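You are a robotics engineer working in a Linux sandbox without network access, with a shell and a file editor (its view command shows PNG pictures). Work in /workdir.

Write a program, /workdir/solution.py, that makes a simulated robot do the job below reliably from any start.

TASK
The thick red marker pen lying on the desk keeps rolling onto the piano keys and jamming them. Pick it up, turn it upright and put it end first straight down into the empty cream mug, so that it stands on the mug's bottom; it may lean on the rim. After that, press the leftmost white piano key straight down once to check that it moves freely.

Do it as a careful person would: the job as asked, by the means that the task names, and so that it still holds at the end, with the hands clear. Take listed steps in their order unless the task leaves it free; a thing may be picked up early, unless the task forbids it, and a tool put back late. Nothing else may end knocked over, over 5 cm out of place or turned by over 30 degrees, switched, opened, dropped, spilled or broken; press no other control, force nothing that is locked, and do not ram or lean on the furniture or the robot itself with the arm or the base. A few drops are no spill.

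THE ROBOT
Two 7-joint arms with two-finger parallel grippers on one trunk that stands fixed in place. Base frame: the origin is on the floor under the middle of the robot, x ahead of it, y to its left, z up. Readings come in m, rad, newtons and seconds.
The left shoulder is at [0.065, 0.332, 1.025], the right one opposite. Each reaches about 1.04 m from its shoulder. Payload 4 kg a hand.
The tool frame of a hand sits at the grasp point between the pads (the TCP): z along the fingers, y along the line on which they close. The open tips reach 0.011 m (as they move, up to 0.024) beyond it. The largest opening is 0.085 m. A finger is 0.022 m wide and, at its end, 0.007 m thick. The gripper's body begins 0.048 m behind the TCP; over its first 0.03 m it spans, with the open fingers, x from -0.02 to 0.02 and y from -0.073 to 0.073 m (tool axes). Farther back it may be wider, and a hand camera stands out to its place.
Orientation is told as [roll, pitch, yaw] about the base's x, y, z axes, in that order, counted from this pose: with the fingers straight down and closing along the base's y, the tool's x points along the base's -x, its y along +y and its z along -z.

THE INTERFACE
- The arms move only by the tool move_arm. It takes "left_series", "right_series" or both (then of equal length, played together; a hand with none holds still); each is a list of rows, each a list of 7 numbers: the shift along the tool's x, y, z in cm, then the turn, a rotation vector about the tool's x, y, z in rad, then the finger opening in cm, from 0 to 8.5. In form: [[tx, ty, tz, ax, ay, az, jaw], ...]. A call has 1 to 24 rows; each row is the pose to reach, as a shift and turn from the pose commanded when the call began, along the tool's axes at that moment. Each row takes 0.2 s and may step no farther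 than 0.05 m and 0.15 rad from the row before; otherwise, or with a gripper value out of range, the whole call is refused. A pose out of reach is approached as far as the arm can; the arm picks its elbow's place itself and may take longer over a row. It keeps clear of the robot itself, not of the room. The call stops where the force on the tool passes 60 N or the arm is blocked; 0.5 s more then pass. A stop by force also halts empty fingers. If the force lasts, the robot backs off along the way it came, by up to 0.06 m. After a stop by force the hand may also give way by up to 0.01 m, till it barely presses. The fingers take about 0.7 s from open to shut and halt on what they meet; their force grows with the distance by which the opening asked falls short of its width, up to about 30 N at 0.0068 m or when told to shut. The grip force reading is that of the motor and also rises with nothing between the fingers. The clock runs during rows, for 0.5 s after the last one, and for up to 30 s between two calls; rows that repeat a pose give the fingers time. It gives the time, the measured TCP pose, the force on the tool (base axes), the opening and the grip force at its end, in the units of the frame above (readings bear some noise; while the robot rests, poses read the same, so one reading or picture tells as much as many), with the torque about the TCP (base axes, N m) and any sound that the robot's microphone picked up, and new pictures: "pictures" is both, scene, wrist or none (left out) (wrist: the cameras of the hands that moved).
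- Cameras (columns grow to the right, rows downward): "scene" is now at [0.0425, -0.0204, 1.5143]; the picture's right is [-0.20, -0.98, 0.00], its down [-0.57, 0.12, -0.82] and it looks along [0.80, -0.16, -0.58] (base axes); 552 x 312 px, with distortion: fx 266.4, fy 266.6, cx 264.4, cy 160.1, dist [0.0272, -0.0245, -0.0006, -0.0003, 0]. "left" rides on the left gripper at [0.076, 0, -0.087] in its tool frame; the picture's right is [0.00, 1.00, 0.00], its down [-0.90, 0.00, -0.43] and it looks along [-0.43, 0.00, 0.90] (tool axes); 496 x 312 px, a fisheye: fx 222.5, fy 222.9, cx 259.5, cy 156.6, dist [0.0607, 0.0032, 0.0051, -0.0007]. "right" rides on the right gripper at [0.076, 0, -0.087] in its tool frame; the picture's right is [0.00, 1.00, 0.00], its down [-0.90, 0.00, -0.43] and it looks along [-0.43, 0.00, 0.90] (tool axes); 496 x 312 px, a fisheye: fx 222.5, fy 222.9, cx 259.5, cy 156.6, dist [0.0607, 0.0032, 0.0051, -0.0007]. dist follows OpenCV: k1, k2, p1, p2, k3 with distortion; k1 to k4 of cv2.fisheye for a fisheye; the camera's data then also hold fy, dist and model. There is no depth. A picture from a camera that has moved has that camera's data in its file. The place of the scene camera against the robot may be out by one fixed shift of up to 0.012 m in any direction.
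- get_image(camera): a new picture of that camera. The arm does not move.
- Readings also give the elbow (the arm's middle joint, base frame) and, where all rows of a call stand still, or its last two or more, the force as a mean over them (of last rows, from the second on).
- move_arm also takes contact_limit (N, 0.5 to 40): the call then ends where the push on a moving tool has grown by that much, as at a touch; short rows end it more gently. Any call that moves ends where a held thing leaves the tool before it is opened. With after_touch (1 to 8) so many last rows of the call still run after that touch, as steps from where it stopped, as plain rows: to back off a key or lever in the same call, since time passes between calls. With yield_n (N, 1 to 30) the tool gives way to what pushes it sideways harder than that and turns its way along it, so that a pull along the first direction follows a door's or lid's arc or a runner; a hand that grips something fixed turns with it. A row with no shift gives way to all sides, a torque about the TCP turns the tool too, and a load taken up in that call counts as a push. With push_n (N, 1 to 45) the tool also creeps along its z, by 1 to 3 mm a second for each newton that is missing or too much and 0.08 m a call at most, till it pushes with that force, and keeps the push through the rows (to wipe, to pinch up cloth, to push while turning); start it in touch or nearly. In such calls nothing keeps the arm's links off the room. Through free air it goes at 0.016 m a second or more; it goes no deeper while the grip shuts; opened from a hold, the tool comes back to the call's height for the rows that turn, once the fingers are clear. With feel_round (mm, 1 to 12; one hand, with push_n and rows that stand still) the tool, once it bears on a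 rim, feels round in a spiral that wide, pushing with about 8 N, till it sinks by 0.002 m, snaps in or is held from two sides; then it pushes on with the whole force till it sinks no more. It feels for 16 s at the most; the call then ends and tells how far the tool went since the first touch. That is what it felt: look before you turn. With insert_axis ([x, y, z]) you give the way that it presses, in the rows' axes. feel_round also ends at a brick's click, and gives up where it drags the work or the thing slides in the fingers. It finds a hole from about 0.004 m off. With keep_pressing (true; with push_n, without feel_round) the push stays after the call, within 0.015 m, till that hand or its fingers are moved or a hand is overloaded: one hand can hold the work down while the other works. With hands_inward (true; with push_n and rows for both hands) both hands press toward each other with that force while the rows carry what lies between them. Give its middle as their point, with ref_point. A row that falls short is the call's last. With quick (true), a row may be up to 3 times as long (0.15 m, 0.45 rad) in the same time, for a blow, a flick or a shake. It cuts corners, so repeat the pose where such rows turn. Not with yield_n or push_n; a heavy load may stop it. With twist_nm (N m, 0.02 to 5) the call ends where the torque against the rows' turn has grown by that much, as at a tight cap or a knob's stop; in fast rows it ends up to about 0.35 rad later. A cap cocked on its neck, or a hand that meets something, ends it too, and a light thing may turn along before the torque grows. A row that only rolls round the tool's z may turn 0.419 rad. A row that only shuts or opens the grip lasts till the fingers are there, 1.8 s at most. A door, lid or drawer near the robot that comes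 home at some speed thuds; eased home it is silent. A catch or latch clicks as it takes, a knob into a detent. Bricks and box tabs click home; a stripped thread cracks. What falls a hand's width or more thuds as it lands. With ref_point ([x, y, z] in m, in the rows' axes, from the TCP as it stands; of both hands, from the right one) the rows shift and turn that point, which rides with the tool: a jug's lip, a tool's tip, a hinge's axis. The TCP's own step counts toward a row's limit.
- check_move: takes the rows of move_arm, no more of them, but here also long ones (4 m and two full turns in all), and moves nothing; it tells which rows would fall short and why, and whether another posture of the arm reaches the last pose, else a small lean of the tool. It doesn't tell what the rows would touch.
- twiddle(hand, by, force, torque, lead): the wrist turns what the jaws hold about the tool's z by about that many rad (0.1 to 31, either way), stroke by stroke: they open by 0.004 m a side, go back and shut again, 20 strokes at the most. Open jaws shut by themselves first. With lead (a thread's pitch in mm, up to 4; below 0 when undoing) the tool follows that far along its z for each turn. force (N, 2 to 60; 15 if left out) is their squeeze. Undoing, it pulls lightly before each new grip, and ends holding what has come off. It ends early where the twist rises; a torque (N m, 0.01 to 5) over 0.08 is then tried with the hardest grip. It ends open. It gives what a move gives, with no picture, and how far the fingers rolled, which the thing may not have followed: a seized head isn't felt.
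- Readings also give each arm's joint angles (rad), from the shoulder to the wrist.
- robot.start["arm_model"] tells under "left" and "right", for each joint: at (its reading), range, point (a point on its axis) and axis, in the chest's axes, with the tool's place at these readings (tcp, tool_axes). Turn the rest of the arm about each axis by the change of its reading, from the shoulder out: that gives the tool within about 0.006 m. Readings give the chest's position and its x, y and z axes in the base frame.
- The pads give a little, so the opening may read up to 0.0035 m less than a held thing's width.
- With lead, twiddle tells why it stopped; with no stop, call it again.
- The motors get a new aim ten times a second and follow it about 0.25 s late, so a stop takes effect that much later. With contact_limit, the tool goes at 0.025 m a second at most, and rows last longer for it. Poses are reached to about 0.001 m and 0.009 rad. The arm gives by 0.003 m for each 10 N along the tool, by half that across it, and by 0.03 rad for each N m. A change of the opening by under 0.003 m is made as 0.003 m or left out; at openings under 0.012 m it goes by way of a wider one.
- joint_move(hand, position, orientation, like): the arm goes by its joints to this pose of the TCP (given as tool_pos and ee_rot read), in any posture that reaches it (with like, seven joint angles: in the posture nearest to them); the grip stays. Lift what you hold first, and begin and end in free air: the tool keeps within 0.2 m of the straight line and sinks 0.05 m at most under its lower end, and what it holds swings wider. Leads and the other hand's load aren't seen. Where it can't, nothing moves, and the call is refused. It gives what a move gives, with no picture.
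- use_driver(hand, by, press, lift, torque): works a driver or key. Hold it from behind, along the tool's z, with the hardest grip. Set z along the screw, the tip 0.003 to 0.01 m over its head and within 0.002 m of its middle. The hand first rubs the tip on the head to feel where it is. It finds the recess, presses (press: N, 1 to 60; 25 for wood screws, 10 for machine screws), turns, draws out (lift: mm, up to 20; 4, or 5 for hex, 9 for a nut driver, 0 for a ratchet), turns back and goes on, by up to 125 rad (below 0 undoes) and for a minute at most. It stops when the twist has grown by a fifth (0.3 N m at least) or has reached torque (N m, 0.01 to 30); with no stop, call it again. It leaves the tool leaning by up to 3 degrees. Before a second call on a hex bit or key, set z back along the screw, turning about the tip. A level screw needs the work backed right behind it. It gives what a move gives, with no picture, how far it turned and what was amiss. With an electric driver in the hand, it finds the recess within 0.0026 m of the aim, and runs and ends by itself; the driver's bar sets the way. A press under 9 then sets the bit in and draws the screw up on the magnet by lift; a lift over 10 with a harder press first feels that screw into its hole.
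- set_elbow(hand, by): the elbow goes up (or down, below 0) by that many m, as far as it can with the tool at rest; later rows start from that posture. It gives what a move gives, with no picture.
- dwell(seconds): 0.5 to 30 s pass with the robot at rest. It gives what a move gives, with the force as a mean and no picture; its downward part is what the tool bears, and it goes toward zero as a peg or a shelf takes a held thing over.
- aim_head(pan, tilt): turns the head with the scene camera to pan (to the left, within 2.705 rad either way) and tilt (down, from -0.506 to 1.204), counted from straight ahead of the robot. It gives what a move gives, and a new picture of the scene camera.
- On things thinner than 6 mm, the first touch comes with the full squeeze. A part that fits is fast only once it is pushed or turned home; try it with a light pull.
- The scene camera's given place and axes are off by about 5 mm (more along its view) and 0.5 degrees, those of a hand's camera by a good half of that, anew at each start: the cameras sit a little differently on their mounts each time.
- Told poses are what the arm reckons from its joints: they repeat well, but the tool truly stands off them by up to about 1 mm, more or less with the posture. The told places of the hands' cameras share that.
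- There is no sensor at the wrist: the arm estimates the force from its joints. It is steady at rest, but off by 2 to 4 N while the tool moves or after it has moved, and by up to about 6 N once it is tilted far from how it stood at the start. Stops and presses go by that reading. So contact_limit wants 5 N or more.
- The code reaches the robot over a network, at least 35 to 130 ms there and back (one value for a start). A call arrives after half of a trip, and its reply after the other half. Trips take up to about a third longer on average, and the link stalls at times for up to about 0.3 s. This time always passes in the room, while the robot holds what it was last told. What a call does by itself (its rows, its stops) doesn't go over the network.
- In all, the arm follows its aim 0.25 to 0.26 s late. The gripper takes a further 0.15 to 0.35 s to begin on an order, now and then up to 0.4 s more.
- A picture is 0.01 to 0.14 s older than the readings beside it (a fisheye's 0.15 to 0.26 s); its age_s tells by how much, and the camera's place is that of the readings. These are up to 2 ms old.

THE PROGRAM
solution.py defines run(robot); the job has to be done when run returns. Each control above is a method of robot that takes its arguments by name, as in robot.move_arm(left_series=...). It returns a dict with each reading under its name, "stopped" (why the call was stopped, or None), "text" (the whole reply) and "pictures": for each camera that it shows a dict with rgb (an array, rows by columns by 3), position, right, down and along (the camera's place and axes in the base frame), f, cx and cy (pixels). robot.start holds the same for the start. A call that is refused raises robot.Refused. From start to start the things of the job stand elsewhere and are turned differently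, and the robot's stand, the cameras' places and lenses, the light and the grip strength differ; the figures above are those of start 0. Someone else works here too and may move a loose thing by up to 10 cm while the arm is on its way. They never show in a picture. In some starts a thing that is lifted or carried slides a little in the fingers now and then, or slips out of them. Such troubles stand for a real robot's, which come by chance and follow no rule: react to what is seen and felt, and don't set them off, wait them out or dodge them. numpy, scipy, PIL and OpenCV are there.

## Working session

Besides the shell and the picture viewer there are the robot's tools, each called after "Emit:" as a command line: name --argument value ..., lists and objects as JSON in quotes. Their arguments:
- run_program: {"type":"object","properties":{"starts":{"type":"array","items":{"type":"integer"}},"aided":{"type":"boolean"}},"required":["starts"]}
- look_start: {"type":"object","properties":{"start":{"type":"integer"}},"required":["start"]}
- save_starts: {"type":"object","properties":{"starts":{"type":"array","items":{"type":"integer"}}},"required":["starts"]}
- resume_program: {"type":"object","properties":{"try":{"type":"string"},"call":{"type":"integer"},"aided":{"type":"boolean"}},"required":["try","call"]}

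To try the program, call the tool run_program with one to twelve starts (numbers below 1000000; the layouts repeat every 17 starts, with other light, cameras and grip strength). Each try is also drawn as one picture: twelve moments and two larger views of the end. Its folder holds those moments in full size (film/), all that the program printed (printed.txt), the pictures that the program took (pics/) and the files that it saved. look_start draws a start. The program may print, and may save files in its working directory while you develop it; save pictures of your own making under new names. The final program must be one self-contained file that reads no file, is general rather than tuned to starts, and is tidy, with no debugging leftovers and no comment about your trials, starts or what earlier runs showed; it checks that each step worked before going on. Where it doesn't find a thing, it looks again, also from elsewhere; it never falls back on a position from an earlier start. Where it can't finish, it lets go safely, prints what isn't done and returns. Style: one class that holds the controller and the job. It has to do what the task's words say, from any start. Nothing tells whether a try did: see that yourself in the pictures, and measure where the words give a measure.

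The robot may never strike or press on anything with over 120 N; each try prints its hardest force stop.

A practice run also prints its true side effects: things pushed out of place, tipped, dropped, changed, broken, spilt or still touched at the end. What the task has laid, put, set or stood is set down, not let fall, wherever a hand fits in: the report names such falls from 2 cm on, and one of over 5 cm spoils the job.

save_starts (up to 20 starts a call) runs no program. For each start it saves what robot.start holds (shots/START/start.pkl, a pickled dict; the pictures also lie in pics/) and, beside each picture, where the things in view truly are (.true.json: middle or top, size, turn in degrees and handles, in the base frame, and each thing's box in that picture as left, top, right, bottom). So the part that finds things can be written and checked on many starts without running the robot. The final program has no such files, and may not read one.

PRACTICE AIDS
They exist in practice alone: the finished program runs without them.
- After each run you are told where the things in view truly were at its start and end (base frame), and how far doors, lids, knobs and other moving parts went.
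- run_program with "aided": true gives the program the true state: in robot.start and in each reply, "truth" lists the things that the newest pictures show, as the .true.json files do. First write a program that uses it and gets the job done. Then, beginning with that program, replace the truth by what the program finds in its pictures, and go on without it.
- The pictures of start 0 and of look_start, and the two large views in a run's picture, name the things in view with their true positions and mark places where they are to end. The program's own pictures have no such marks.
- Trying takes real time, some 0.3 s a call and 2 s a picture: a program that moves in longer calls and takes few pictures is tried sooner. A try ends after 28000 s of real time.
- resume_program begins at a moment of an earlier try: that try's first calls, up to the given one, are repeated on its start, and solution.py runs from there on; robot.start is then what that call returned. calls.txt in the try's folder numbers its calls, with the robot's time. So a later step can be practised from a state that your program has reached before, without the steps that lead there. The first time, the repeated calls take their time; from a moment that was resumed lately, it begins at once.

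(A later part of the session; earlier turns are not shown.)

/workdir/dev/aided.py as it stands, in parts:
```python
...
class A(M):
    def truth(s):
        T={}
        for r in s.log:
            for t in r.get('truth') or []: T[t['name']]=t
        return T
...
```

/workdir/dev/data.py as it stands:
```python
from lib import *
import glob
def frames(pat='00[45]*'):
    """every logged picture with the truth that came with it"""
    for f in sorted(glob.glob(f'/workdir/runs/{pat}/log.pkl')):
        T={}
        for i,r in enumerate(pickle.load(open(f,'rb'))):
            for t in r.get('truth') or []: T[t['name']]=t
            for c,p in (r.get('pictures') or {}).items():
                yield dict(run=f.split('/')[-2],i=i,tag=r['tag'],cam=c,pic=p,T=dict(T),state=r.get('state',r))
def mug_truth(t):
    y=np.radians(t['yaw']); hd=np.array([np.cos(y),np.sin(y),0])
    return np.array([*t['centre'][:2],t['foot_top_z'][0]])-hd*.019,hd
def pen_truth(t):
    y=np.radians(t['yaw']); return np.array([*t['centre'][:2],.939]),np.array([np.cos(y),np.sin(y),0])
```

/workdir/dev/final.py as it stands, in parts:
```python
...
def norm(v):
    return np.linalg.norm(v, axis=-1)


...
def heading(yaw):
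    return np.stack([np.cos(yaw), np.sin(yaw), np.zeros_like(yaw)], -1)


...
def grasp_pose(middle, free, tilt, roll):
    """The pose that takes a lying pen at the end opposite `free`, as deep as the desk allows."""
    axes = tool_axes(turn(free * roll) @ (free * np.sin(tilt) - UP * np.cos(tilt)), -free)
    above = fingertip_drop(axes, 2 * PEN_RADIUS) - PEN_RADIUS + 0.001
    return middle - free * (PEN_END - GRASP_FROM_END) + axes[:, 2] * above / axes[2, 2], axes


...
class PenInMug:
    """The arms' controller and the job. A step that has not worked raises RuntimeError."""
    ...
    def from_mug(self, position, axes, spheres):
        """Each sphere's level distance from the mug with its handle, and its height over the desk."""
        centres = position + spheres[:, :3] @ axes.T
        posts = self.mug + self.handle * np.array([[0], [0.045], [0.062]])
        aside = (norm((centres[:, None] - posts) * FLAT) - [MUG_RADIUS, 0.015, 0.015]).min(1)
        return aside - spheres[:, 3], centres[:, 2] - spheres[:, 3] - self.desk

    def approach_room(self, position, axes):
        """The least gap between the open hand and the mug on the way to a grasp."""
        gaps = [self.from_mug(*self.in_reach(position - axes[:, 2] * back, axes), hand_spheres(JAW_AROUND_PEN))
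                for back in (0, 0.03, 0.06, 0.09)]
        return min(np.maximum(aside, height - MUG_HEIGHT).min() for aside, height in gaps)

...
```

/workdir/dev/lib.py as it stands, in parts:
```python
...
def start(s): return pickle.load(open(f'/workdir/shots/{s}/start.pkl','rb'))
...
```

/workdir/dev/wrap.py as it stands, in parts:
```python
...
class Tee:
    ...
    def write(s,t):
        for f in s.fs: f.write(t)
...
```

Emit:
run_program --starts '[102,104,105,106,107,108,115,116]' --aided true

```text
start 102: the program ran to its end; ended at 137 s after 63 calls; force stops 0; side effects: none; picture: runs/010_start102/film.png
truly, at the start (base frame, m): marker pen middle [0.692, 0.214, 0.939], turned -22.0 degrees; mug middle [0.909, 0.154, 0.977], turned -93.0 degrees; bottom c piano key middle [0.574, -0.082, 0.869], turned to -0.0 degrees (shut 0.0, open 4.0); bottom d piano key middle [0.574, -0.107, 0.869], turned to -0.0 degrees (shut 0.0, open 4.0); bottom e piano key middle [0.574, -0.133, 0.869], turned to -0.0 degrees (shut 0.0, open 4.0); bottom f piano key middle [0.573, -0.152, 0.869], turned to -0.0 degrees (shut 0.0, open 4.0); modulation wheel middle [0.598, -0.039, 0.874], turned to 0.0 degrees (shut 0.0, open 40.0); bottom g piano key middle [0.572, -0.177, 0.869], turned to -0.0 degrees (shut 0.0, open 4.0); bottom c sharp piano key middle [0.61, -0.093, 0.878], turned to -0.0 degrees (shut 0.0, open 4.0); bottom d sharp piano key middle [0.61, -0.121, 0.878], turned to -0.0 degrees (shut 0.0, open 4.0); pitch wheel middle [0.598, -0.004, 0.874], turned to 0.0 degrees (shut 0.0, open 40.0); bottom a piano key middle [0.572, -0.202, 0.869], turned to -0.0 degrees (shut 0.0, open 4.0); bottom f sharp piano key middle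 [0.61, -0.163, 0.878], turned to -0.0 degrees (shut 0.0, open 4.0); bottom b piano key middle [0.573, -0.227, 0.869], turned to -0.0 degrees (shut 0.0, open 4.0); bottom g sharp piano key middle [0.61, -0.189, 0.878], turned to -0.0 degrees (shut 0.0, open 4.0); low c piano key middle [0.574, -0.246, 0.869], turned to -0.0 degrees (shut 0.0, open 4.0)
truly, at the end (base frame, m): marker pen middle [0.907, 0.176, 1.004], turned -18.0 degrees; mug middle [0.909, 0.154, 0.977], turned -93.0 degrees; bottom c piano key middle [0.574, -0.082, 0.869], turned to -0.0 degrees (shut 0.0, open 4.0); low d piano key middle [0.574, -0.271, 0.869], turned to -0.0 degrees (shut 0.0, open 4.0); low c piano key middle [0.574, -0.246, 0.869], turned to -0.0 degrees (shut 0.0, open 4.0); low e piano key middle [0.574, -0.297, 0.869], turned to -0.0 degrees (shut 0.0, open 4.0); bottom b piano key middle [0.573, -0.227, 0.869], turned to -0.0 degrees (shut 0.0, open 4.0); low f piano key middle [0.573, -0.316, 0.869], turned to -0.0 degrees (shut 0.0, open 4.0); low c sharp piano key middle [0.61, -0.258, 0.878], turned to -0.0 degrees (shut 0.0, open 4.0); low d sharp piano key middle [0.61, -0.285, 0.878], turned to -0.0 degrees (shut 0.0, open 4.0); bottom a piano key middle [0.572, -0.202, 0.869], turned to -0.0 degrees (shut 0.0, open 4.0); low g piano key middle [0.572, -0.341, 0.869], turned to -0.0 degrees (shut 0.0, open 4.0); bottom a sharp piano key middle [0.61, -0.216, 0.878], turned to -0.0 degrees (shut 0.0, open 4.0); low f sharp piano key middle [0.61, -0.327, 0.878], turned to -0.0 degrees (shut 0.0, open 4.0); bottom g piano key middle [0.572, -0.177, 0.869], turned to -0.0 degrees (shut 0.0, open 4.0); low a piano key middle [0.572, -0.366, 0.869], turned to -0.0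 degrees (shut 0.0, open 4.0)
truly, parts that move: bottom c piano key turns from 0 (shut) to 4 (open) degrees: -0 at the start, -0 to 3.7 on the way, -0 at the end; bottom d piano key turns from 0 (shut) to 4 (open) degrees: -0 at the start, -0 to -0 on the way, -0 at the end; bottom e piano key turns from 0 (shut) to 4 (open) degrees: -0 at the start, -0 to -0 on the way, -0 at the end; bottom f piano key turns from 0 (shut) to 4 (open) degrees: -0 at the start, -0 to -0 on the way, -0 at the end; modulation wheel turns from 0 (shut) to 40 (open) degrees: 0 at the start, 0 to 0 on the way, 0 at the end; bottom g piano key turns from 0 (shut) to 4 (open) degrees: -0 at the start, -0 to -0 on the way, -0 at the end; bottom c sharp piano key turns from 0 (shut) to 4 (open) degrees: -0 at the start, -0 to -0 on the way, -0 at the end; bottom d sharp piano key turns from 0 (shut) to 4 (open) degrees: -0 at the start, -0 to -0 on the way, -0 at the end
Done: the pen is in the mug and the key moves.

start 104: the program ran to its end; ended at 135 s after 64 calls; force stops 0; side effects: none; picture: runs/010_start104/film.png
truly, at the start (base frame, m): marker pen middle [0.62, 0.213, 0.939], turned -92.0 degrees; mug middle [0.98, 0.173, 0.977], turned -123.0 degrees; bottom c piano key middle [0.574, -0.032, 0.869], turned to -0.0 degrees (shut 0.0, open 4.0); bottom d piano key middle [0.574, -0.057, 0.869], turned to -0.0 degrees (shut 0.0, open 4.0); bottom e piano key middle [0.574, -0.083, 0.869], turned to -0.0 degrees (shut 0.0, open 4.0); bottom f piano key middle [0.573, -0.102, 0.869], turned to -0.0 degrees (shut 0.0, open 4.0); bottom g piano key middle [0.572, -0.127, 0.869], turned to -0.0 degrees (shut 0.0, open 4.0); bottom a piano key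 middle [0.572, -0.152, 0.869], turned to -0.0 degrees (shut 0.0, open 4.0); bottom c sharp piano key middle [0.61, -0.043, 0.878], turned to -0.0 degrees (shut 0.0, open 4.0); bottom d sharp piano key middle [0.61, -0.071, 0.878], turned to -0.0 degrees (shut 0.0, open 4.0); modulation wheel middle [0.598, 0.011, 0.874], turned to 0.0 degrees (shut 0.0, open 40.0); bottom f sharp piano key middle [0.61, -0.113, 0.878], turned to -0.0 degrees (shut 0.0, open 4.0); bottom b piano key middle [0.573, -0.177, 0.869], turned to -0.0 degrees (shut 0.0, open 4.0); bottom g sharp piano key middle [0.61, -0.139, 0.878], turned to -0.0 degrees (shut 0.0, open 4.0); pitch wheel middle [0.598, 0.046, 0.874], turned to 0.0 degrees (shut 0.0, open 40.0); low c piano key middle [0.574, -0.196, 0.869], turned to -0.0 degrees (shut 0.0, open 4.0)
truly, at the end (base frame, m): marker pen middle [0.994, 0.194, 1.004], turned -15.0 degrees; mug middle [0.98, 0.173, 0.977], turned -123.0 degrees; bottom c piano key middle [0.574, -0.032, 0.869], turned to -0.0 degrees (shut 0.0, open 4.0); low f piano key middle [0.573, -0.266, 0.869], turned to -0.0 degrees (shut 0.0, open 4.0); low g piano key middle [0.572, -0.291, 0.869], turned to -0.0 degrees (shut 0.0, open 4.0); low e piano key middle [0.574, -0.247, 0.869], turned to -0.0 degrees (shut 0.0, open 4.0); low a piano key middle [0.572, -0.316, 0.869], turned to -0.0 degrees (shut 0.0, open 4.0); low d piano key middle [0.574, -0.221, 0.869], turned to -0.0 degrees (shut 0.0, open 4.0); low f sharp piano key middle [0.61, -0.277, 0.878], turned to -0.0 degrees (shut 0.0, open 4.0); low g sharp piano key middle [0.61, -0.303, 0.878], turned to -0.0 degrees (shut 0.0, open 4.0); low d sharp piano key middle [0.61, -0.235, 0.878], turned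 to -0.0 degrees (shut 0.0, open 4.0); low b piano key middle [0.573, -0.341, 0.869], turned to -0.0 degrees (shut 0.0, open 4.0); low c piano key middle [0.574, -0.196, 0.869], turned to -0.0 degrees (shut 0.0, open 4.0); low a sharp piano key middle [0.61, -0.33, 0.878], turned to -0.0 degrees (shut 0.0, open 4.0); low c sharp piano key middle [0.61, -0.208, 0.878], turned to -0.0 degrees (shut 0.0, open 4.0); middle c piano key middle [0.574, -0.36, 0.869], turned to -0.0 degrees (shut 0.0, open 4.0)
truly, parts that move: bottom c piano key turns from 0 (shut) to 4 (open) degrees: -0 at the start, -0 to 3.7 on the way, -0 at the end; bottom d piano key turns from 0 (shut) to 4 (open) degrees: -0 at the start, -0 to -0 on the way, -0 at the end; bottom e piano key turns from 0 (shut) to 4 (open) degrees: -0 at the start, -0 to -0 on the way, -0 at the end; bottom f piano key turns from 0 (shut) to 4 (open) degrees: -0 at the start, -0 to -0 on the way, -0 at the end; bottom g piano key turns from 0 (shut) to 4 (open) degrees: -0 at the start, -0 to -0 on the way, -0 at the end; bottom a piano key turns from 0 (shut) to 4 (open) degrees: -0 at the start, -0 to -0 on the way, -0 at the end; bottom c sharp piano key turns from 0 (shut) to 4 (open) degrees: -0 at the start, -0 to -0 on the way, -0 at the end; bottom d sharp piano key turns from 0 (shut) to 4 (open) degrees: -0 at the start, -0 to -0 on the way, -0 at the end
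Done: the pen is in the mug and the key moves.

start 105: the program ran to its end; ended at 180 s after 77 calls; force stops 0; side effects: none; picture: runs/010_start105/film.png
truly, at the start (base frame, m): marker pen middle [0.652, 0.088, 0.939], turned -40.0 degrees; mug middle [0.876, 0.111, 0.977], turned 179.0 degrees; bottom c piano key middle [0.524, -0.132, 0.869], turned to -0.0 degrees (shut 0.0, open 4.0); bottom d piano key middle [0.524, -0.157, 0.869], turned to -0.0 degrees (shut 0.0, open 4.0); bottom e piano key middle [0.524, -0.183, 0.869], turned to -0.0 degrees (shut 0.0, open 4.0); modulation wheel middle [0.548, -0.089, 0.874], turned to 0.0 degrees (shut 0.0, open 40.0); bottom f piano key middle [0.523, -0.202, 0.869], turned to -0.0 degrees (shut 0.0, open 4.0); bottom c sharp piano key middle [0.56, -0.143, 0.878], turned to -0.0 degrees (shut 0.0, open 4.0); pitch wheel middle [0.548, -0.054, 0.874], turned to 0.0 degrees (shut 0.0, open 40.0); bottom d sharp piano key middle [0.56, -0.171, 0.878], turned to -0.0 degrees (shut 0.0, open 4.0); bottom g piano key middle [0.522, -0.227, 0.869], turned to -0.0 degrees (shut 0.0, open 4.0); bottom f sharp piano key middle [0.56, -0.213, 0.878], turned to -0.0 degrees (shut 0.0, open 4.0); bottom a piano key middle [0.522, -0.252, 0.869], turned to -0.0 degrees (shut 0.0, open 4.0); bottom g sharp piano key middle [0.56, -0.239, 0.878], turned to -0.0 degrees (shut 0.0, open 4.0); bottom b piano key middle [0.523, -0.277, 0.869], turned to -0.0 degrees (shut 0.0, open 4.0); bottom a sharp piano key middle [0.56, -0.266, 0.878], turned to -0.0 degrees (shut 0.0, open 4.0)
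truly, at the end (base frame, m): marker pen middle [0.893, 0.108, 1.004], turned -73.0 degrees; mug middle [0.876, 0.111, 0.977], turned 179.0 degrees; bottom c piano key middle [0.524, -0.132, 0.869], turned to -0.0 degrees (shut 0.0, open 4.0); bottom a sharp piano key middle [0.56, -0.266, 0.878], turned to -0.0 degrees (shut 0.0, open 4.0); bottom b piano key middle [0.523, -0.277, 0.869], turned to -0.0 degrees (shut 0.0, open 4.0); bottom g sharp piano key middle [0.56, -0.239, 0.878], turned to -0.0 degrees (shut 0.0, open 4.0); bottom a piano key middle [0.522, -0.252, 0.869], turned to -0.0 degrees (shut 0.0, open 4.0); low c sharp piano key middle [0.56, -0.308, 0.878], turned to -0.0 degrees (shut 0.0, open 4.0); low c piano key middle [0.524, -0.296, 0.869], turned to -0.0 degrees (shut 0.0, open 4.0); bottom g piano key middle [0.522, -0.227, 0.869], turned to -0.0 degrees (shut 0.0, open 4.0); bottom f sharp piano key middle [0.56, -0.213, 0.878], turned to -0.0 degrees (shut 0.0, open 4.0); low d piano key middle [0.524, -0.321, 0.869], turned to -0.0 degrees (shut 0.0, open 4.0); low d sharp piano key middle [0.56, -0.335, 0.878], turned to -0.0 degrees (shut 0.0, open 4.0); bottom f piano key middle [0.523, -0.202, 0.869], turned to -0.0 degrees (shut 0.0, open 4.0); low e piano key middle [0.524, -0.347, 0.869], turned to -0.0 degrees (shut 0.0, open 4.0); bottom e piano key middle [0.524, -0.183, 0.869], turned to -0.0 degrees (shut 0.0, open 4.0)
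truly, parts that move: bottom c piano key turns from 0 (shut) to 4 (open) degrees: -0 at the start, -0 to 3.7 on the way, -0 at the end; bottom d piano key turns from 0 (shut) to 4 (open) degrees: -0 at the start, -0 to -0 on the way, -0 at the end; bottom e piano key turns from 0 (shut) to 4 (open) degrees: -0 at the start, -0 to -0 on the way, -0 at the end; modulation wheel turns from 0 (shut) to 40 (open) degrees: 0 at the start, 0 to 0 on the way, 0 at the end; bottom f piano key turns from 0 (shut) to 4 (open) degrees: -0 at the start, -0 to -0 on the way, -0 at the end; bottom c sharp piano key turns from 0 (shut) to 4 (open) degrees: -0 at the start, -0 to -0 on the way, -0 at the end; pitch wheel turns from 0 (shut) to 40 (open) degrees: 0 at the start, 0 to 0 on the way, 0 at the end; bottom d sharp piano key turns from 0 (shut) to 4 (open) degrees: -0 at the start, -0 to -0 on the way, -0 at the end
Starting on the pen again: the pen does not lie where it was seen.
Done: the pen is in the mug and the key moves.

start 106: the program ran to its end; ended at 162 s after 73 calls; force stops 0; side effects: none; picture: runs/010_start106/film.png
truly, at the start (base frame, m): marker pen middle [0.716, 0.104, 0.939], turned -72.0 degrees; mug middle [0.824, 0.164, 0.977], turned 85.0 degrees; bottom c piano key middle [0.524, -0.082, 0.869], turned to -0.0 degrees (shut 0.0, open 4.0); bottom d piano key middle [0.524, -0.107, 0.869], turned to -0.0 degrees (shut 0.0, open 4.0); bottom e piano key middle [0.524, -0.133, 0.869], turned to -0.0 degrees (shut 0.0, open 4.0); bottom f piano key middle [0.523, -0.152, 0.869], turned to -0.0 degrees (shut 0.0, open 4.0); bottom g piano key middle [0.522, -0.177, 0.869], turned to -0.0 degrees (shut 0.0, open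 4.0); bottom c sharp piano key middle [0.56, -0.093, 0.878], turned to -0.0 degrees (shut 0.0, open 4.0); bottom d sharp piano key middle [0.56, -0.121, 0.878], turned to -0.0 degrees (shut 0.0, open 4.0); bottom a piano key middle [0.522, -0.202, 0.869], turned to -0.0 degrees (shut 0.0, open 4.0); modulation wheel middle [0.548, -0.039, 0.874], turned to 0.0 degrees (shut 0.0, open 40.0); bottom f sharp piano key middle [0.56, -0.163, 0.878], turned to -0.0 degrees (shut 0.0, open 4.0); bottom g sharp piano key middle [0.56, -0.189, 0.878], turned to -0.0 degrees (shut 0.0, open 4.0); bottom b piano key middle [0.523, -0.227, 0.869], turned to -0.0 degrees (shut 0.0, open 4.0); pitch wheel middle [0.548, -0.004, 0.874], turned to 0.0 degrees (shut 0.0, open 40.0); bottom a sharp piano key middle [0.56, -0.216, 0.878], turned to -0.0 degrees (shut 0.0, open 4.0)
truly, at the end (base frame, m): marker pen middle [0.829, 0.148, 1.004], turned -19.0 degrees; mug middle [0.824, 0.164, 0.977], turned 85.0 degrees; bottom c piano key middle [0.524, -0.082, 0.869], turned to -0.0 degrees (shut 0.0, open 4.0); low c sharp piano key middle [0.56, -0.258, 0.878], turned to -0.0 degrees (shut 0.0, open 4.0); low d sharp piano key middle [0.56, -0.285, 0.878], turned to -0.0 degrees (shut 0.0, open 4.0); low d piano key middle [0.524, -0.271, 0.869], turned to -0.0 degrees (shut 0.0, open 4.0); low c piano key middle [0.524, -0.246, 0.869], turned to -0.0 degrees (shut 0.0, open 4.0); low e piano key middle [0.524, -0.297, 0.869], turned to -0.0 degrees (shut 0.0, open 4.0); bottom b piano key middle [0.523, -0.227, 0.869], turned to -0.0 degrees (shut 0.0, open 4.0); low f piano key middle [0.523, -0.316, 0.869], turned to -0.0 degrees (shut 0.0, open 4.0); bottom a sharp piano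 key middle [0.56, -0.216, 0.878], turned to -0.0 degrees (shut 0.0, open 4.0); low f sharp piano key middle [0.56, -0.327, 0.878], turned to -0.0 degrees (shut 0.0, open 4.0); bottom a piano key middle [0.522, -0.202, 0.869], turned to -0.0 degrees (shut 0.0, open 4.0); low g piano key middle [0.522, -0.341, 0.869], turned to -0.0 degrees (shut 0.0, open 4.0); bottom g sharp piano key middle [0.56, -0.189, 0.878], turned to -0.0 degrees (shut 0.0, open 4.0); low g sharp piano key middle [0.56, -0.353, 0.878], turned to -0.0 degrees (shut 0.0, open 4.0)
truly, parts that move: bottom c piano key turns from 0 (shut) to 4 (open) degrees: -0 at the start, -0 to 3.7 on the way, -0 at the end; bottom d piano key turns from 0 (shut) to 4 (open) degrees: -0 at the start, -0 to -0 on the way, -0 at the end; bottom e piano key turns from 0 (shut) to 4 (open) degrees: -0 at the start, -0 to -0 on the way, -0 at the end; bottom f piano key turns from 0 (shut) to 4 (open) degrees: -0 at the start, -0 to -0 on the way, -0 at the end; bottom g piano key turns from 0 (shut) to 4 (open) degrees: -0 at the start, -0 to -0 on the way, -0 at the end; bottom c sharp piano key turns from 0 (shut) to 4 (open) degrees: -0 at the start, -0 to -0 on the way, -0 at the end; bottom d sharp piano key turns from 0 (shut) to 4 (open) degrees: -0 at the start, -0 to -0 on the way, -0 at the end; bottom a piano key turns from 0 (shut) to 4 (open) degrees: -0 at the start, -0 to -0 on the way, -0 at the end
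Starting on the pen again: the pen does not lie where it was seen.
Done: the pen is in the mug and the key moves.

start 107: the program ran to its end; ended at 123 s after 62 calls; force stops 0; side effects: none; picture: runs/010_start107/film.png
truly, at the start (base frame, m): marker pen middle [0.642, 0.168, 0.939], turned -109.0 degrees; mug middle [0.792, 0.18, 0.977], turned -25.0 degrees; bottom c piano key middle [0.474, -0.082, 0.869], turned to -0.0 degrees (shut 0.0, open 4.0); bottom d piano key middle [0.474, -0.107, 0.869], turned to -0.0 degrees (shut 0.0, open 4.0); bottom e piano key middle [0.474, -0.133, 0.869], turned to -0.0 degrees (shut 0.0, open 4.0); bottom c sharp piano key middle [0.51, -0.093, 0.878], turned to -0.0 degrees (shut 0.0, open 4.0); bottom f piano key middle [0.473, -0.152, 0.869], turned to -0.0 degrees (shut 0.0, open 4.0); bottom d sharp piano key middle [0.51, -0.121, 0.878], turned to -0.0 degrees (shut 0.0, open 4.0); modulation wheel middle [0.498, -0.039, 0.874], turned to 0.0 degrees (shut 0.0, open 40.0); bottom g piano key middle [0.472, -0.177, 0.869], turned to -0.0 degrees (shut 0.0, open 4.0); bottom f sharp piano key middle [0.51, -0.163, 0.878], turned to -0.0 degrees (shut 0.0, open 4.0); pitch wheel middle [0.498, -0.004, 0.874], turned to 0.0 degrees (shut 0.0, open 40.0); bottom a piano key middle [0.472, -0.202, 0.869], turned to -0.0 degrees (shut 0.0, open 4.0); bottom g sharp piano key middle [0.51, -0.189, 0.878], turned to -0.0 degrees (shut 0.0, open 4.0); bottom b piano key middle [0.473, -0.227, 0.869], turned to -0.0 degrees (shut 0.0, open 4.0); bottom a sharp piano key middle [0.51, -0.216, 0.878], turned to -0.0 degrees (shut 0.0, open 4.0)
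truly, at the end (base frame, m): marker pen middle [0.761, 0.187, 1.001], turned 164.0 degrees; mug middle [0.792, 0.18, 0.977], turned -25.0 degrees; bottom c piano key middle [0.474, -0.082, 0.869], turned to -0.0 degrees (shut 0.0, open 4.0); low c sharp piano key middle [0.51, -0.258, 0.878], turned to -0.0 degrees (shut 0.0, open 4.0); low d sharp piano key middle [0.51, -0.285, 0.878], turned to -0.0 degrees (shut 0.0, open 4.0); bottom a sharp piano key middle [0.51, -0.216, 0.878], turned to -0.0 degrees (shut 0.0, open 4.0); low f sharp piano key middle [0.51, -0.327, 0.878], turned to -0.0 degrees (shut 0.0, open 4.0); low d piano key middle [0.474, -0.271, 0.869], turned to -0.0 degrees (shut 0.0, open 4.0); low c piano key middle [0.474, -0.246, 0.869], turned to -0.0 degrees (shut 0.0, open 4.0); low e piano key middle [0.474, -0.297, 0.869], turned to -0.0 degrees (shut 0.0, open 4.0); bottom b piano key middle [0.473, -0.227, 0.869], turned to -0.0 degrees (shut 0.0, open 4.0); bottom g sharp piano key middle [0.51, -0.189, 0.878], turned to -0.0 degrees (shut 0.0, open 4.0); low f piano key middle [0.473, -0.316, 0.869], turned to -0.0 degrees (shut 0.0, open 4.0); low g sharp piano key middle [0.51, -0.353, 0.878], turned to -0.0 degrees (shut 0.0, open 4.0); bottom a piano key middle [0.472, -0.202, 0.869], turned to -0.0 degrees (shut 0.0, open 4.0); low g piano key middle [0.472, -0.341, 0.869], turned to -0.0 degrees (shut 0.0, open 4.0)
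truly, parts that move: bottom c piano key turns from 0 (shut) to 4 (open) degrees: -0 at the start, -0 to 3.7 on the way, -0 at the end; bottom d piano key turns from 0 (shut) to 4 (open) degrees: -0 at the start, -0 to -0 on the way, -0 at the end; bottom e piano key turns from 0 (shut) to 4 (open) degrees: -0 at the start, -0 to -0 on the way, -0 at the end; bottom c sharp piano key turns from 0 (shut) to 4 (open) degrees: -0 at the start, -0 to -0 on the way, -0 at the end; bottom f piano key turns from 0 (shut) to 4 (open) degrees: -0 at the start, -0 to -0 on the way, -0 at the end; bottom d sharp piano key turns from 0 (shut) to 4 (open) degrees: -0 at the start, -0 to -0 on the way, -0 at the end; modulation wheel turns from 0 (shut) to 40 (open) degrees: 0 at the start, 0 to 0 on the way, 0 at the end; bottom g piano key turns from 0 (shut) to 4 (open) degrees: -0 at the start, -0 to -0 on the way, -0 at the end
Done: the pen is in the mug and the key moves.

start 108: the program ran to its end; ended at 127 s after 64 calls; force stops 0; side effects: none; picture: runs/010_start108/film.png
truly, at the start (base frame, m): marker pen middle [0.603, 0.102, 0.939], turned 62.0 degrees; mug middle [0.838, 0.101, 0.977], turned 25.0 degrees; bottom c piano key middle [0.524, -0.132, 0.869], turned to -0.0 degrees (shut 0.0, open 4.0); bottom d piano key middle [0.524, -0.157, 0.869], turned to -0.0 degrees (shut 0.0, open 4.0); bottom e piano key middle [0.524, -0.183, 0.869], turned to -0.0 degrees (shut 0.0, open 4.0); bottom f piano key middle [0.523, -0.202, 0.869], turned to -0.0 degrees (shut 0.0, open 4.0); modulation wheel middle [0.548, -0.089, 0.874], turned to 0.0 degrees (shut 0.0, open 40.0); bottom c sharp piano key middle [0.56, -0.143, 0.878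], turned to -0.0 degrees (shut 0.0, open 4.0); bottom g piano key middle [0.522, -0.227, 0.869], turned to -0.0 degrees (shut 0.0, open 4.0); bottom d sharp piano key middle [0.56, -0.171, 0.878], turned to -0.0 degrees (shut 0.0, open 4.0); pitch wheel middle [0.548, -0.054, 0.874], turned to 0.0 degrees (shut 0.0, open 40.0); bottom a piano key middle [0.522, -0.252, 0.869], turned to -0.0 degrees (shut 0.0, open 4.0); bottom f sharp piano key middle [0.56, -0.213, 0.878], turned to -0.0 degrees (shut 0.0, open 4.0); bottom g sharp piano key middle [0.56, -0.239, 0.878], turned to -0.0 degrees (shut 0.0, open 4.0); bottom b piano key middle [0.523, -0.277, 0.869], turned to -0.0 degrees (shut 0.0, open 4.0); bottom a sharp piano key middle [0.56, -0.266, 0.878], turned to -0.0 degrees (shut 0.0, open 4.0)
truly, at the end (base frame, m): marker pen middle [0.82, 0.092, 1.004], turned -22.0 degrees; mug middle [0.838, 0.101, 0.977], turned 25.0 degrees; bottom c piano key middle [0.524, -0.132, 0.869], turned to -0.0 degrees (shut 0.0, open 4.0); bottom a sharp piano key middle [0.56, -0.266, 0.878], turned to -0.0 degrees (shut 0.0, open 4.0); bottom b piano key middle [0.523, -0.277, 0.869], turned to -0.0 degrees (shut 0.0, open 4.0); bottom g sharp piano key middle [0.56, -0.239, 0.878], turned to -0.0 degrees (shut 0.0, open 4.0); bottom a piano key middle [0.522, -0.252, 0.869], turned to -0.0 degrees (shut 0.0, open 4.0); low c sharp piano key middle [0.56, -0.308, 0.878], turned to -0.0 degrees (shut 0.0, open 4.0); low c piano key middle [0.524, -0.296, 0.869], turned to -0.0 degrees (shut 0.0, open 4.0); bottom g piano key middle [0.522, -0.227, 0.869], turned to -0.0 degrees (shut 0.0, open 4.0); bottom f sharp piano key middle [0.56, -0.213, 0.878], turned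 to -0.0 degrees (shut 0.0, open 4.0); low d piano key middle [0.524, -0.321, 0.869], turned to -0.0 degrees (shut 0.0, open 4.0); low d sharp piano key middle [0.56, -0.335, 0.878], turned to -0.0 degrees (shut 0.0, open 4.0); bottom f piano key middle [0.523, -0.202, 0.869], turned to -0.0 degrees (shut 0.0, open 4.0); low e piano key middle [0.524, -0.347, 0.869], turned to -0.0 degrees (shut 0.0, open 4.0); bottom e piano key middle [0.524, -0.183, 0.869], turned to -0.0 degrees (shut 0.0, open 4.0)
truly, parts that move: bottom c piano key turns from 0 (shut) to 4 (open) degrees: -0 at the start, -0 to 3.7 on the way, -0 at the end; bottom d piano key turns from 0 (shut) to 4 (open) degrees: -0 at the start, -0 to -0 on the way, -0 at the end; bottom e piano key turns from 0 (shut) to 4 (open) degrees: -0 at the start, -0 to -0 on the way, -0 at the end; bottom f piano key turns from 0 (shut) to 4 (open) degrees: -0 at the start, -0 to -0 on the way, -0 at the end; modulation wheel turns from 0 (shut) to 40 (open) degrees: 0 at the start, 0 to 0 on the way, 0 at the end; bottom c sharp piano key turns from 0 (shut) to 4 (open) degrees: -0 at the start, -0 to -0 on the way, -0 at the end; bottom g piano key turns from 0 (shut) to 4 (open) degrees: -0 at the start, -0 to -0 on the way, -0 at the end; bottom d sharp piano key turns from 0 (shut) to 4 (open) degrees: -0 at the start, -0 to -0 on the way, -0 at the end
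Done: the pen is in the mug and the key moves.

start 115: the program ran to its end; ended at 127 s after 60 calls; force stops 0; side effects: none; picture: runs/010_start115/film.png
truly, at the start (base frame, m): marker pen middle [0.572, 0.093, 0.939], turned -99.0 degrees; mug middle [0.857, 0.088, 0.977], turned -125.0 degrees; bottom c piano key middle [0.524, -0.132, 0.869], turned to -0.0 degrees (shut 0.0, open 4.0); bottom d piano key middle [0.524, -0.157, 0.869], turned to -0.0 degrees (shut 0.0, open 4.0); bottom e piano key middle [0.524, -0.183, 0.869], turned to -0.0 degrees (shut 0.0, open 4.0); bottom f piano key middle [0.523, -0.202, 0.869], turned to -0.0 degrees (shut 0.0, open 4.0); bottom g piano key middle [0.522, -0.227, 0.869], turned to -0.0 degrees (shut 0.0, open 4.0); bottom a piano key middle [0.522, -0.252, 0.869], turned to -0.0 degrees (shut 0.0, open 4.0); bottom d sharp piano key middle [0.56, -0.171, 0.878], turned to -0.0 degrees (shut 0.0, open 4.0); bottom c sharp piano key middle [0.56, -0.143, 0.878], turned to -0.0 degrees (shut 0.0, open 4.0); bottom f sharp piano key middle [0.56, -0.213, 0.878], turned to -0.0 degrees (shut 0.0, open 4.0); modulation wheel middle [0.548, -0.089, 0.874], turned to 0.0 degrees (shut 0.0, open 40.0); bottom b piano key middle [0.523, -0.277, 0.869], turned to -0.0 degrees (shut 0.0, open 4.0); bottom g sharp piano key middle [0.56, -0.239, 0.878], turned to -0.0 degrees (shut 0.0, open 4.0); pitch wheel middle [0.548, -0.054, 0.874], turned to 0.0 degrees (shut 0.0, open 40.0); low c piano key middle [0.524, -0.296, 0.869], turned to -0.0 degrees (shut 0.0, open 4.0)
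truly, at the end (base frame, m): marker pen middle [0.868, 0.105, 1.004], turned -13.0 degrees; mug middle [0.857, 0.088, 0.977], turned -125.0 degrees; bottom c piano key middle [0.524, -0.132, 0.869], turned to -0.0 degrees (shut 0.0, open 4.0); bottom a sharp piano key middle [0.56, -0.266, 0.878], turned to -0.0 degrees (shut 0.0, open 4.0); bottom b piano key middle [0.523, -0.277, 0.869], turned to -0.0 degrees (shut 0.0, open 4.0); bottom g sharp piano key middle [0.56, -0.239, 0.878], turned to -0.0 degrees (shut 0.0, open 4.0); bottom a piano key middle [0.522, -0.252, 0.869], turned to -0.0 degrees (shut 0.0, open 4.0); low c sharp piano key middle [0.56, -0.308, 0.878], turned to -0.0 degrees (shut 0.0, open 4.0); low c piano key middle [0.524, -0.296, 0.869], turned to -0.0 degrees (shut 0.0, open 4.0); bottom g piano key middle [0.522, -0.227, 0.869], turned to -0.0 degrees (shut 0.0, open 4.0); bottom f sharp piano key middle [0.56, -0.213, 0.878], turned to -0.0 degrees (shut 0.0, open 4.0); low d piano key middle [0.524, -0.321, 0.869], turned to -0.0 degrees (shut 0.0, open 4.0); low d sharp piano key middle [0.56, -0.335, 0.878], turned to -0.0 degrees (shut 0.0, open 4.0); bottom f piano key middle [0.523, -0.202, 0.869], turned to -0.0 degrees (shut 0.0, open 4.0); low e piano key middle [0.524, -0.347, 0.869], turned to -0.0 degrees (shut 0.0, open 4.0); bottom e piano key middle [0.524, -0.183, 0.869], turned to -0.0 degrees (shut 0.0, open 4.0)
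truly, parts that move: bottom c piano key turns from 0 (shut) to 4 (open) degrees: -0 at the start, -0 to 3.7 on the way, -0 at the end; bottom d piano key turns from 0 (shut) to 4 (open) degrees: -0 at the start, -0 to -0 on the way, -0 at the end; bottom e piano key turns from 0 (shut) to 4 (open) degrees: -0 at the start, -0 to -0 on the way, -0 at the end; bottom f piano key turns from 0 (shut) to 4 (open) degrees: -0 at the start, -0 to -0 on the way, -0 at the end; bottom g piano key turns from 0 (shut) to 4 (open) degrees: -0 at the start, -0 to -0 on the way, -0 at the end; bottom a piano key turns from 0 (shut) to 4 (open) degrees: -0 at the start, -0 to -0 on the way, -0 at the end; bottom d sharp piano key turns from 0 (shut) to 4 (open) degrees: -0 at the start, -0 to -0 on the way, -0 at the end; bottom c sharp piano key turns from 0 (shut) to 4 (open) degrees: -0 at the start, -0 to -0 on the way, -0 at the end
Done: the pen is in the mug and the key moves.

start 116: the program ran to its end; ended at 171 s after 78 calls; force stops 0; side effects: none; picture: runs/010_start116/film.png
truly, at the start (base frame, m): marker pen middle [0.669, 0.171, 0.939], turned 161.0 degrees; mug middle [0.785, 0.044, 0.977], turned -178.0 degrees; bottom c piano key middle [0.574, -0.132, 0.869], turned to -0.0 degrees (shut 0.0, open 4.0); bottom d piano key middle [0.574, -0.157, 0.869], turned to -0.0 degrees (shut 0.0, open 4.0); bottom e piano key middle [0.574, -0.183, 0.869], turned to -0.0 degrees (shut 0.0, open 4.0); modulation wheel middle [0.598, -0.089, 0.874], turned to 0.0 degrees (shut 0.0, open 40.0); bottom f piano key middle [0.573, -0.202, 0.869], turned to -0.0 degrees (shut 0.0, open 4.0); pitch wheel middle [0.598, -0.054, 0.874],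 turned to 0.0 degrees (shut 0.0, open 40.0); bottom c sharp piano key middle [0.61, -0.143, 0.878], turned to -0.0 degrees (shut 0.0, open 4.0); bottom g piano key middle [0.572, -0.227, 0.869], turned to -0.0 degrees (shut 0.0, open 4.0); bottom d sharp piano key middle [0.61, -0.171, 0.878], turned to -0.0 degrees (shut 0.0, open 4.0); bottom a piano key middle [0.572, -0.252, 0.869], turned to -0.0 degrees (shut 0.0, open 4.0); bottom f sharp piano key middle [0.61, -0.213, 0.878], turned to -0.0 degrees (shut 0.0, open 4.0); bottom g sharp piano key middle [0.61, -0.239, 0.878], turned to -0.0 degrees (shut 0.0, open 4.0); bottom b piano key middle [0.573, -0.277, 0.869], turned to -0.0 degrees (shut 0.0, open 4.0); bottom a sharp piano key middle [0.61, -0.266, 0.878], turned to -0.0 degrees (shut 0.0, open 4.0)
truly, at the end (base frame, m): marker pen middle [0.799, 0.056, 1.004], turned -16.0 degrees; mug middle [0.785, 0.044, 0.977], turned -178.0 degrees; bottom c piano key middle [0.574, -0.132, 0.869], turned to -0.0 degrees (shut 0.0, open 4.0); bottom b piano key middle [0.573, -0.277, 0.869], turned to -0.0 degrees (shut 0.0, open 4.0); bottom a piano key middle [0.572, -0.252, 0.869], turned to -0.0 degrees (shut 0.0, open 4.0); low c piano key middle [0.574, -0.296, 0.869], turned to -0.0 degrees (shut 0.0, open 4.0); bottom g piano key middle [0.572, -0.227, 0.869], turned to -0.0 degrees (shut 0.0, open 4.0); low d piano key middle [0.574, -0.321, 0.869], turned to -0.0 degrees (shut 0.0, open 4.0); bottom a sharp piano key middle [0.61, -0.266, 0.878], turned to -0.0 degrees (shut 0.0, open 4.0); bottom g sharp piano key middle [0.61, -0.239, 0.878], turned to -0.0 degrees (shut 0.0, open 4.0); low c sharp piano key middle [0.61, -0.308, 0.878],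 turned to -0.0 degrees (shut 0.0, open 4.0); bottom f piano key middle [0.573, -0.202, 0.869], turned to -0.0 degrees (shut 0.0, open 4.0); low e piano key middle [0.574, -0.347, 0.869], turned to -0.0 degrees (shut 0.0, open 4.0); bottom f sharp piano key middle [0.61, -0.213, 0.878], turned to -0.0 degrees (shut 0.0, open 4.0); low d sharp piano key middle [0.61, -0.335, 0.878], turned to -0.0 degrees (shut 0.0, open 4.0); bottom e piano key middle [0.574, -0.183, 0.869], turned to -0.0 degrees (shut 0.0, open 4.0)
truly, parts that move: bottom c piano key turns from 0 (shut) to 4 (open) degrees: -0 at the start, -0 to 3.7 on the way, -0 at the end; bottom d piano key turns from 0 (shut) to 4 (open) degrees: -0 at the start, -0 to -0 on the way, -0 at the end; bottom e piano key turns from 0 (shut) to 4 (open) degrees: -0 at the start, -0 to -0 on the way, -0 at the end; modulation wheel turns from 0 (shut) to 40 (open) degrees: 0 at the start, 0 to 0 on the way, 0 at the end; bottom f piano key turns from 0 (shut) to 4 (open) degrees: -0 at the start, -0 to -0 on the way, -0 at the end; pitch wheel turns from 0 (shut) to 40 (open) degrees: 0 at the start, 0 to 0 on the way, 0 at the end; bottom c sharp piano key turns from 0 (shut) to 4 (open) degrees: -0 at the start, -0 to -0 on the way, -0 at the end; bottom g piano key turns from 0 (shut) to 4 (open) degrees: -0 at the start, -0 to -0 on the way, -0 at the end
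Starting on the pen again: the pen does not lie where it was seen.
Done: the pen is in the mug and the key moves.
```

```bash
cd /workdir/dev; cat > margins.py <<'E'
import re,glob,sys,numpy as np
for f in sorted(glob.glob(f'/workdir/runs/{sys.argv[1]}/out.txt')):
    L=open(f).read().split('\n'); pen=[];conf=[]
    for i,l in enumerate(L):
        m=re.match(r'\s+fit_lying_pen \[([\d.-]+)',l)
        if m: (conf if 'confirm_pen' in L[i-1] else pen).append(float(m[1]))
    t='\n'.join(L)
    g=lambda p:[round(float(x),2) for x in re.findall(p,t)]
    print(f.split('/')[-2],'pen',np.round(pen[:3],2).tolist(),'conf',np.round(conf,2).tolist(),'held',g(r'match ([\d.]+) pitch'),g(r'pitch ([\d.-]+) end'),'tilt',[round(np.degrees(x)) for x in g(r'plan_grasp \[-?1, ([\d.]+)')][-1],'stand',g(r'standing_match \[([\d.-]+)'),'keys',min(g(r'fit_(?:keys|band) \[([\d.-]+)')or[0]),'kz',g(r'fit_keys \[[\d.]+, \[[\d.]+, [\d.-]+, 0\.8([\d.]{2})')[-1:])
E
python margins.py '0[01][90]*'; grep -h -B2 "does not lie" ../runs/010*/out.txt | cut -c1-130; grep -h "press_key\|raise_right" ../runs/010_start10[2457]/out.txt | cut -c1-110
```

```text
009_start11 pen [0.74, 0.69, 0.49] conf [0.66, 0.34, 0.67, 0.66, 0.71, 0.74, 0.77, 0.76] held [0.48, 0.49] [13.4, 12.0] tilt 5 stand [0.99] keys 0.79 kz [76.0]
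009_start12 pen [0.46, 0.67, 0.51] conf [0.62, 0.67, 0.63, 0.6, 0.58, 0.62] held [0.46] [17.8] tilt 20 stand [1.0] keys 0.77 kz [83.0]
009_start15 pen [0.68, 0.6, 0.26] conf [0.67, 0.64, 0.63] held [0.63] [36.7] tilt 38 stand [1.0] keys 0.79 kz [77.0]
009_start16 pen [0.44, 0.58, 0.55] conf [0.61, 0.58, 0.65] held [0.41] [20.4] tilt 20 stand [0.99] keys 0.81 kz [88.0]
010_start102 pen [0.69, 0.74, 0.56] conf [0.59, 0.58, 0.62] held [0.54, 0.57] [19.0, 19.4] tilt 20 stand [1.0] keys 0.75 kz [84.0]
010_start104 pen [0.52, 0.7, 0.49] conf [0.63, 0.65, 0.64] held [0.5, 0.43] [25.9, 25.6] tilt 15 stand [0.99] keys 0.81 kz [81.0]
010_start105 pen [0.62, 0.71, 0.63] conf [0.57, 0.5, 0.59, 0.57, 0.54, 0.52] held [0.45] [18.1] tilt 20 stand [1.0] keys 0.76 kz [81.0]
010_start106 pen [0.69, 0.68, 0.53] conf [0.66, 0.68, 0.64, 0.65, 0.64] held [0.59] [8.9] tilt 10 stand [1.0] keys 0.69 kz [81.0]
010_start107 pen [0.65, 0.59, 0.55] conf [0.61, 0.63, 0.69] held [0.39] [21.7] tilt 20 stand [0.98] keys 0.84 kz [87.0]
010_start108 pen [0.58, 0.68, 0.58] conf [0.57, 0.54, 0.54] held [0.57, 0.58] [19.0, 18.5] tilt 20 stand [1.0] keys 0.77 kz [81.0]
010_start115 pen [0.49, 0.63, 0.58] conf [0.58, 0.57, 0.61] held [0.49] [10.6] tilt 10 stand [0.99] keys 0.84 kz [77.0]
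010_start116 pen [0.62, 0.66, 0.56] conf [0.63, 0.61, 0.53, 0.63, 0.63, 0.63] held [0.39] [19.8] tilt 20 stand [1.0] keys 0.68 kz [79.0]
16 confirm_pen pic left ([0.62, 0.155, 0.938], -32.0, 54, [0.876, 0.111, 0.977])
       fit_lying_pen [0.5863, [0.6216, 0.1602, 0.9413], [0.8454, -0.5342, 0.0]]
Starting on the pen again: the pen does not lie where it was seen.
--
11 confirm_pen pic left ([0.7, 0.166, 0.939], -72.0, 0, [0.824, 0.164, 0.977])
       fit_lying_pen [0.684, [0.7017, 0.1642, 0.9428], [0.3019, -0.9533, 0.0]]
Starting on the pen again: the pen does not lie where it was seen.
--
16 confirm_pen pic left ([0.745, 0.172, 0.939], 160.0, 0, [0.785, 0.044, 0.977])
       fit_lying_pen [0.5343, [0.7297, 0.1775, 0.9391], [-0.9371, 0.3491, 0.0]]
Starting on the pen again: the pen does not lie where it was seen.
59 press_key move_arm right 24 t=127.3 p=[0.5333, -0.0843, 0.8954] F=[-0.2, 0.4, 3.9] w=0.0 q=[0.43, 0.66, -0.
60 raise_right_hand move_arm right 4 t=128.7 p=[0.5331, -0.0843, 0.9258] F=[0.9, 0.8, 1.2] w=0.0 q=[0.42, 0.63
61 raise_right_hand move_arm right 9 t=131.2 p=[0.5328, -0.0832, 1.14] F=[0.7, 1.1, -0.8] w=0.0 q=[0.44, 0.57,
60 press_key move_arm right 24 t=125.1 p=[0.5345, -0.0334, 0.8954] F=[-0.3, 0.7, 2.3] w=0.0 q=[0.55, 0.72, -0.
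61 raise_right_hand move_arm right 4 t=126.5 p=[0.5338, -0.0334, 0.9259] F=[1.2, -0.6, -0.7] w=0.0 q=[0.54, 0.
62 raise_right_hand move_arm right 9 t=128.8 p=[0.5352, -0.0349, 1.1399] F=[1.8, 0.6, 0.7] w=0.0 q=[0.55, 0.66
73 press_key move_arm right 24 t=170.0 p=[0.4853, -0.1334, 0.8955] F=[-0.9, -0.9, 1.7] w=0.0 q=[0.39, 0.53, -0
74 raise_right_hand move_arm right 4 t=171.4 p=[0.485, -0.1328, 0.9259] F=[0.1, 0.6, -0.8] w=0.0 q=[0.39, 0.49
75 raise_right_hand move_arm right 9 t=173.8 p=[0.4858, -0.133, 1.1397] F=[0.9, -0.7, -1.0] w=0.0 q=[0.39, 0.3
57 press_key move_arm right 24 t=112.0 p=[0.4311, -0.0834, 0.8953] F=[-0.6, -0.6, 1.1] w=0.0 q=[0.52, 0.49, -0
58 press_key move_arm right 10 t=113.1 p=[0.4307, -0.0836, 0.8954] F=[-1.6, -0.8, 0.4] w=0.0 q=[0.54, 0.49, -0
59 raise_right_hand move_arm right 4 t=114.5 p=[0.4304, -0.0831, 0.925] F=[-1.1, -0.2, -1.3] w=0.0 q=[0.53, 0.
60 raise_right_hand move_arm right 9 t=117.0 p=[0.4307, -0.0834, 1.1404] F=[-0.8, 0.8, -1.3] w=0.0 q=[0.54, 0.
```

```bash
cd /workdir/dev; cat > t_mc2.py <<'E'
from data import *
import final as F,sys,time,itertools
from multiprocessing import Pool
SETS={'now':([5,10,15,20,25,30,38],[0,-8,8,-16,16,-26,26]),
 'roll':([5,10,15,20,25,30,38],[0,-8,8,-16,16,-26,26,-36,36]),
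 'roll+0':([0,5,10,15,20,25,30,38,45],[0,-8,8,-16,16,-26,26,-36,36]),
 'wide':([-30,-20,-10,0,10,20,30,38,46,54,62],[0,-8,8,-16,16,-26,26,-36,36,-45,45])}
def one(k):
    rng=np.random.default_rng(k); s=k%17 if sys.argv[1]!='moved' else 15
    class R: start=start(s); Refused=ValueError
    T=truth(s); j=F.PenInMug(R); j.desk=.93; j.mug,j.handle=mug_truth(T['mug']); m,a=pen_truth(T['marker pen'])
    for _ in range(100):
        if sys.argv[1]=='moved': m2=m+F.heading(rng.uniform(0,6.3))*rng.uniform(.05,.1); yaw=np.arctan2(a[1],a[0])+rng.uniform(-.5,.5)
        else: m2=m+(j.mug-m)*F.FLAT*rng.uniform(0,1.2)+rng.normal(0,.04,3)*F.FLAT; yaw=rng.uniform(0,6.3)
        pts=m2+F.heading(yaw)*np.linspace(-.06,.06,9)[:,None]
        if j.from_mug(0,np.eye(3),np.c_[pts,np.full(9,.0087)])[0].min()>0: break
    out=[]
    for T_,R_ in SETS.values():
        ok=False
        for t,r,e in itertools.product(np.radians(T_),np.radians(R_),(1,-1)):
            p,ax=F.grasp_pose(m2,e*F.heading(yaw),t,r)
            if F.norm(p+F.UP*.025-ax[:,2]*.31-j.shoulders['left'])<.712 and j.approach_room(p,ax)>.003: ok=True; break
        out.append(ok)
    return out
if __name__=='__main__':
    with Pool() as p: R=np.array(p.map(one,range(int(sys.argv[2]))))
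    print(dict(zip(SETS,(~R).sum(0).tolist())),'of',len(R))
E
export OMP_NUM_THREADS=1; python t_mc2.py moved 200; python t_mc2.py slipped 680; for r in ../runs/0*; do grep -h "held thing" $r/out.txt 2>/dev/null | cut -c1-60 | sed "s|^|$r |"; done
```

```text
{'now': 27, 'roll': 15, 'roll+0': 12, 'wide': 1} of 200
{'now': 63, 'roll': 37, 'roll+0': 35, 'wide': 16} of 680
../runs/005_start1 23 carry t=41.3 p=[0.6463, 0.1282, 1.1122] F=[1.8, 0.1, 1.9]
../runs/005_start1 45 lift2 t=77.2 p=[0.6768, 0.1323, 1.0766] F=[1.1, 0.3, 1.1]
../runs/005_start1 64 lift t=113.4 p=[0.6531, 0.1439, 0.9913] F=[0.6, -1.9, 1.1
../runs/005_start15 19 lift2 t=37.6 p=[0.7999, 0.2349, 1.088] F=[-1.2, 0.7, 0.5]
../runs/005_start5 19 lift2 t=30.2 p=[0.6282, 0.1265, 1.0835] F=[0.3, -1.1, 1.6
../runs/007_start7 39 carry move_arm left 24 t=88.9 p=[0.5932, 0.2076, 0.9829] 
../runs/008_start11 22 carry move_arm left 24 t=49.0 p=[0.74, 0.2285, 1.0017] F=
../runs/009_start11 34 carry move_arm left 24 t=72.8 p=[0.7442, 0.2209, 0.9859] 
```

```bash
cd /workdir/dev; python - <<'E'
s=open('t_mc2.py').read()
i=s.index('SETS=');j=s.index('def one')
s=s[:i]+'''RR=[0,-8,8,-16,16]; R2=RR+[-21,21]
SETS={'26':([5,10,15,20,25,30,38],RR+[26,-26]),'16':([5,10,15,20,25,30,38],RR),'21':([5,10,15,20,25,30,38],R2),
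 '21,+62':([5,10,15,20,25,30,38,46,54,62],R2),'21,wide':([-30,-20,-10,0,5,10,15,20,25,30,38,46,54,62],R2)}
'''+s[j:]
s=s.replace("s=k%17 if sys.argv[1]!='moved' else 15","s=k%17").replace("rng.uniform(0,1.2)+rng.normal(0,.04,3)*F.FLAT; yaw=rng.uniform(0,6.3)","rng.uniform(0,.4)+rng.normal(0,.05,3)*F.FLAT; yaw=np.arctan2(a[1],a[0])+rng.normal(0,.5)")
s=s.replace("    return out\n","    return out+[s]\n").replace("print(dict(zip(SETS,(~R).sum(0).tolist())),'of',len(R))","print(dict(zip(SETS,(R[:,:-1]==0).sum(0).tolist())),'of',len(R),np.bincount(R[R[:,2]==0,-1],minlength=17),np.bincount(R[R[:,4]==0,-1],minlength=17))")
open('t_mc2.py','w').write(s)
E
export OMP_NUM_THREADS=1; python t_mc2.py moved 1700; python t_mc2.py slipped 1700
```

```text
{'26': 7, '16': 17, '21': 10, '21,+62': 9, '21,wide': 6} of 1700 [0 0 0 0 4 0 0 0 0 0 0 0 0 0 0 6 0] [0 0 0 0 1 0 0 0 0 0 0 0 0 0 0 5 0]
{'26': 17, '16': 32, '21': 21, '21,+62': 18, '21,wide': 14} of 1700 [ 0  0  0  0  5  0  0  0  0  0  0  0  2  0  0 14  0] [ 0  0  0  0  2  0  0  0  0  0  0  0  2  0  0 10  0]
```

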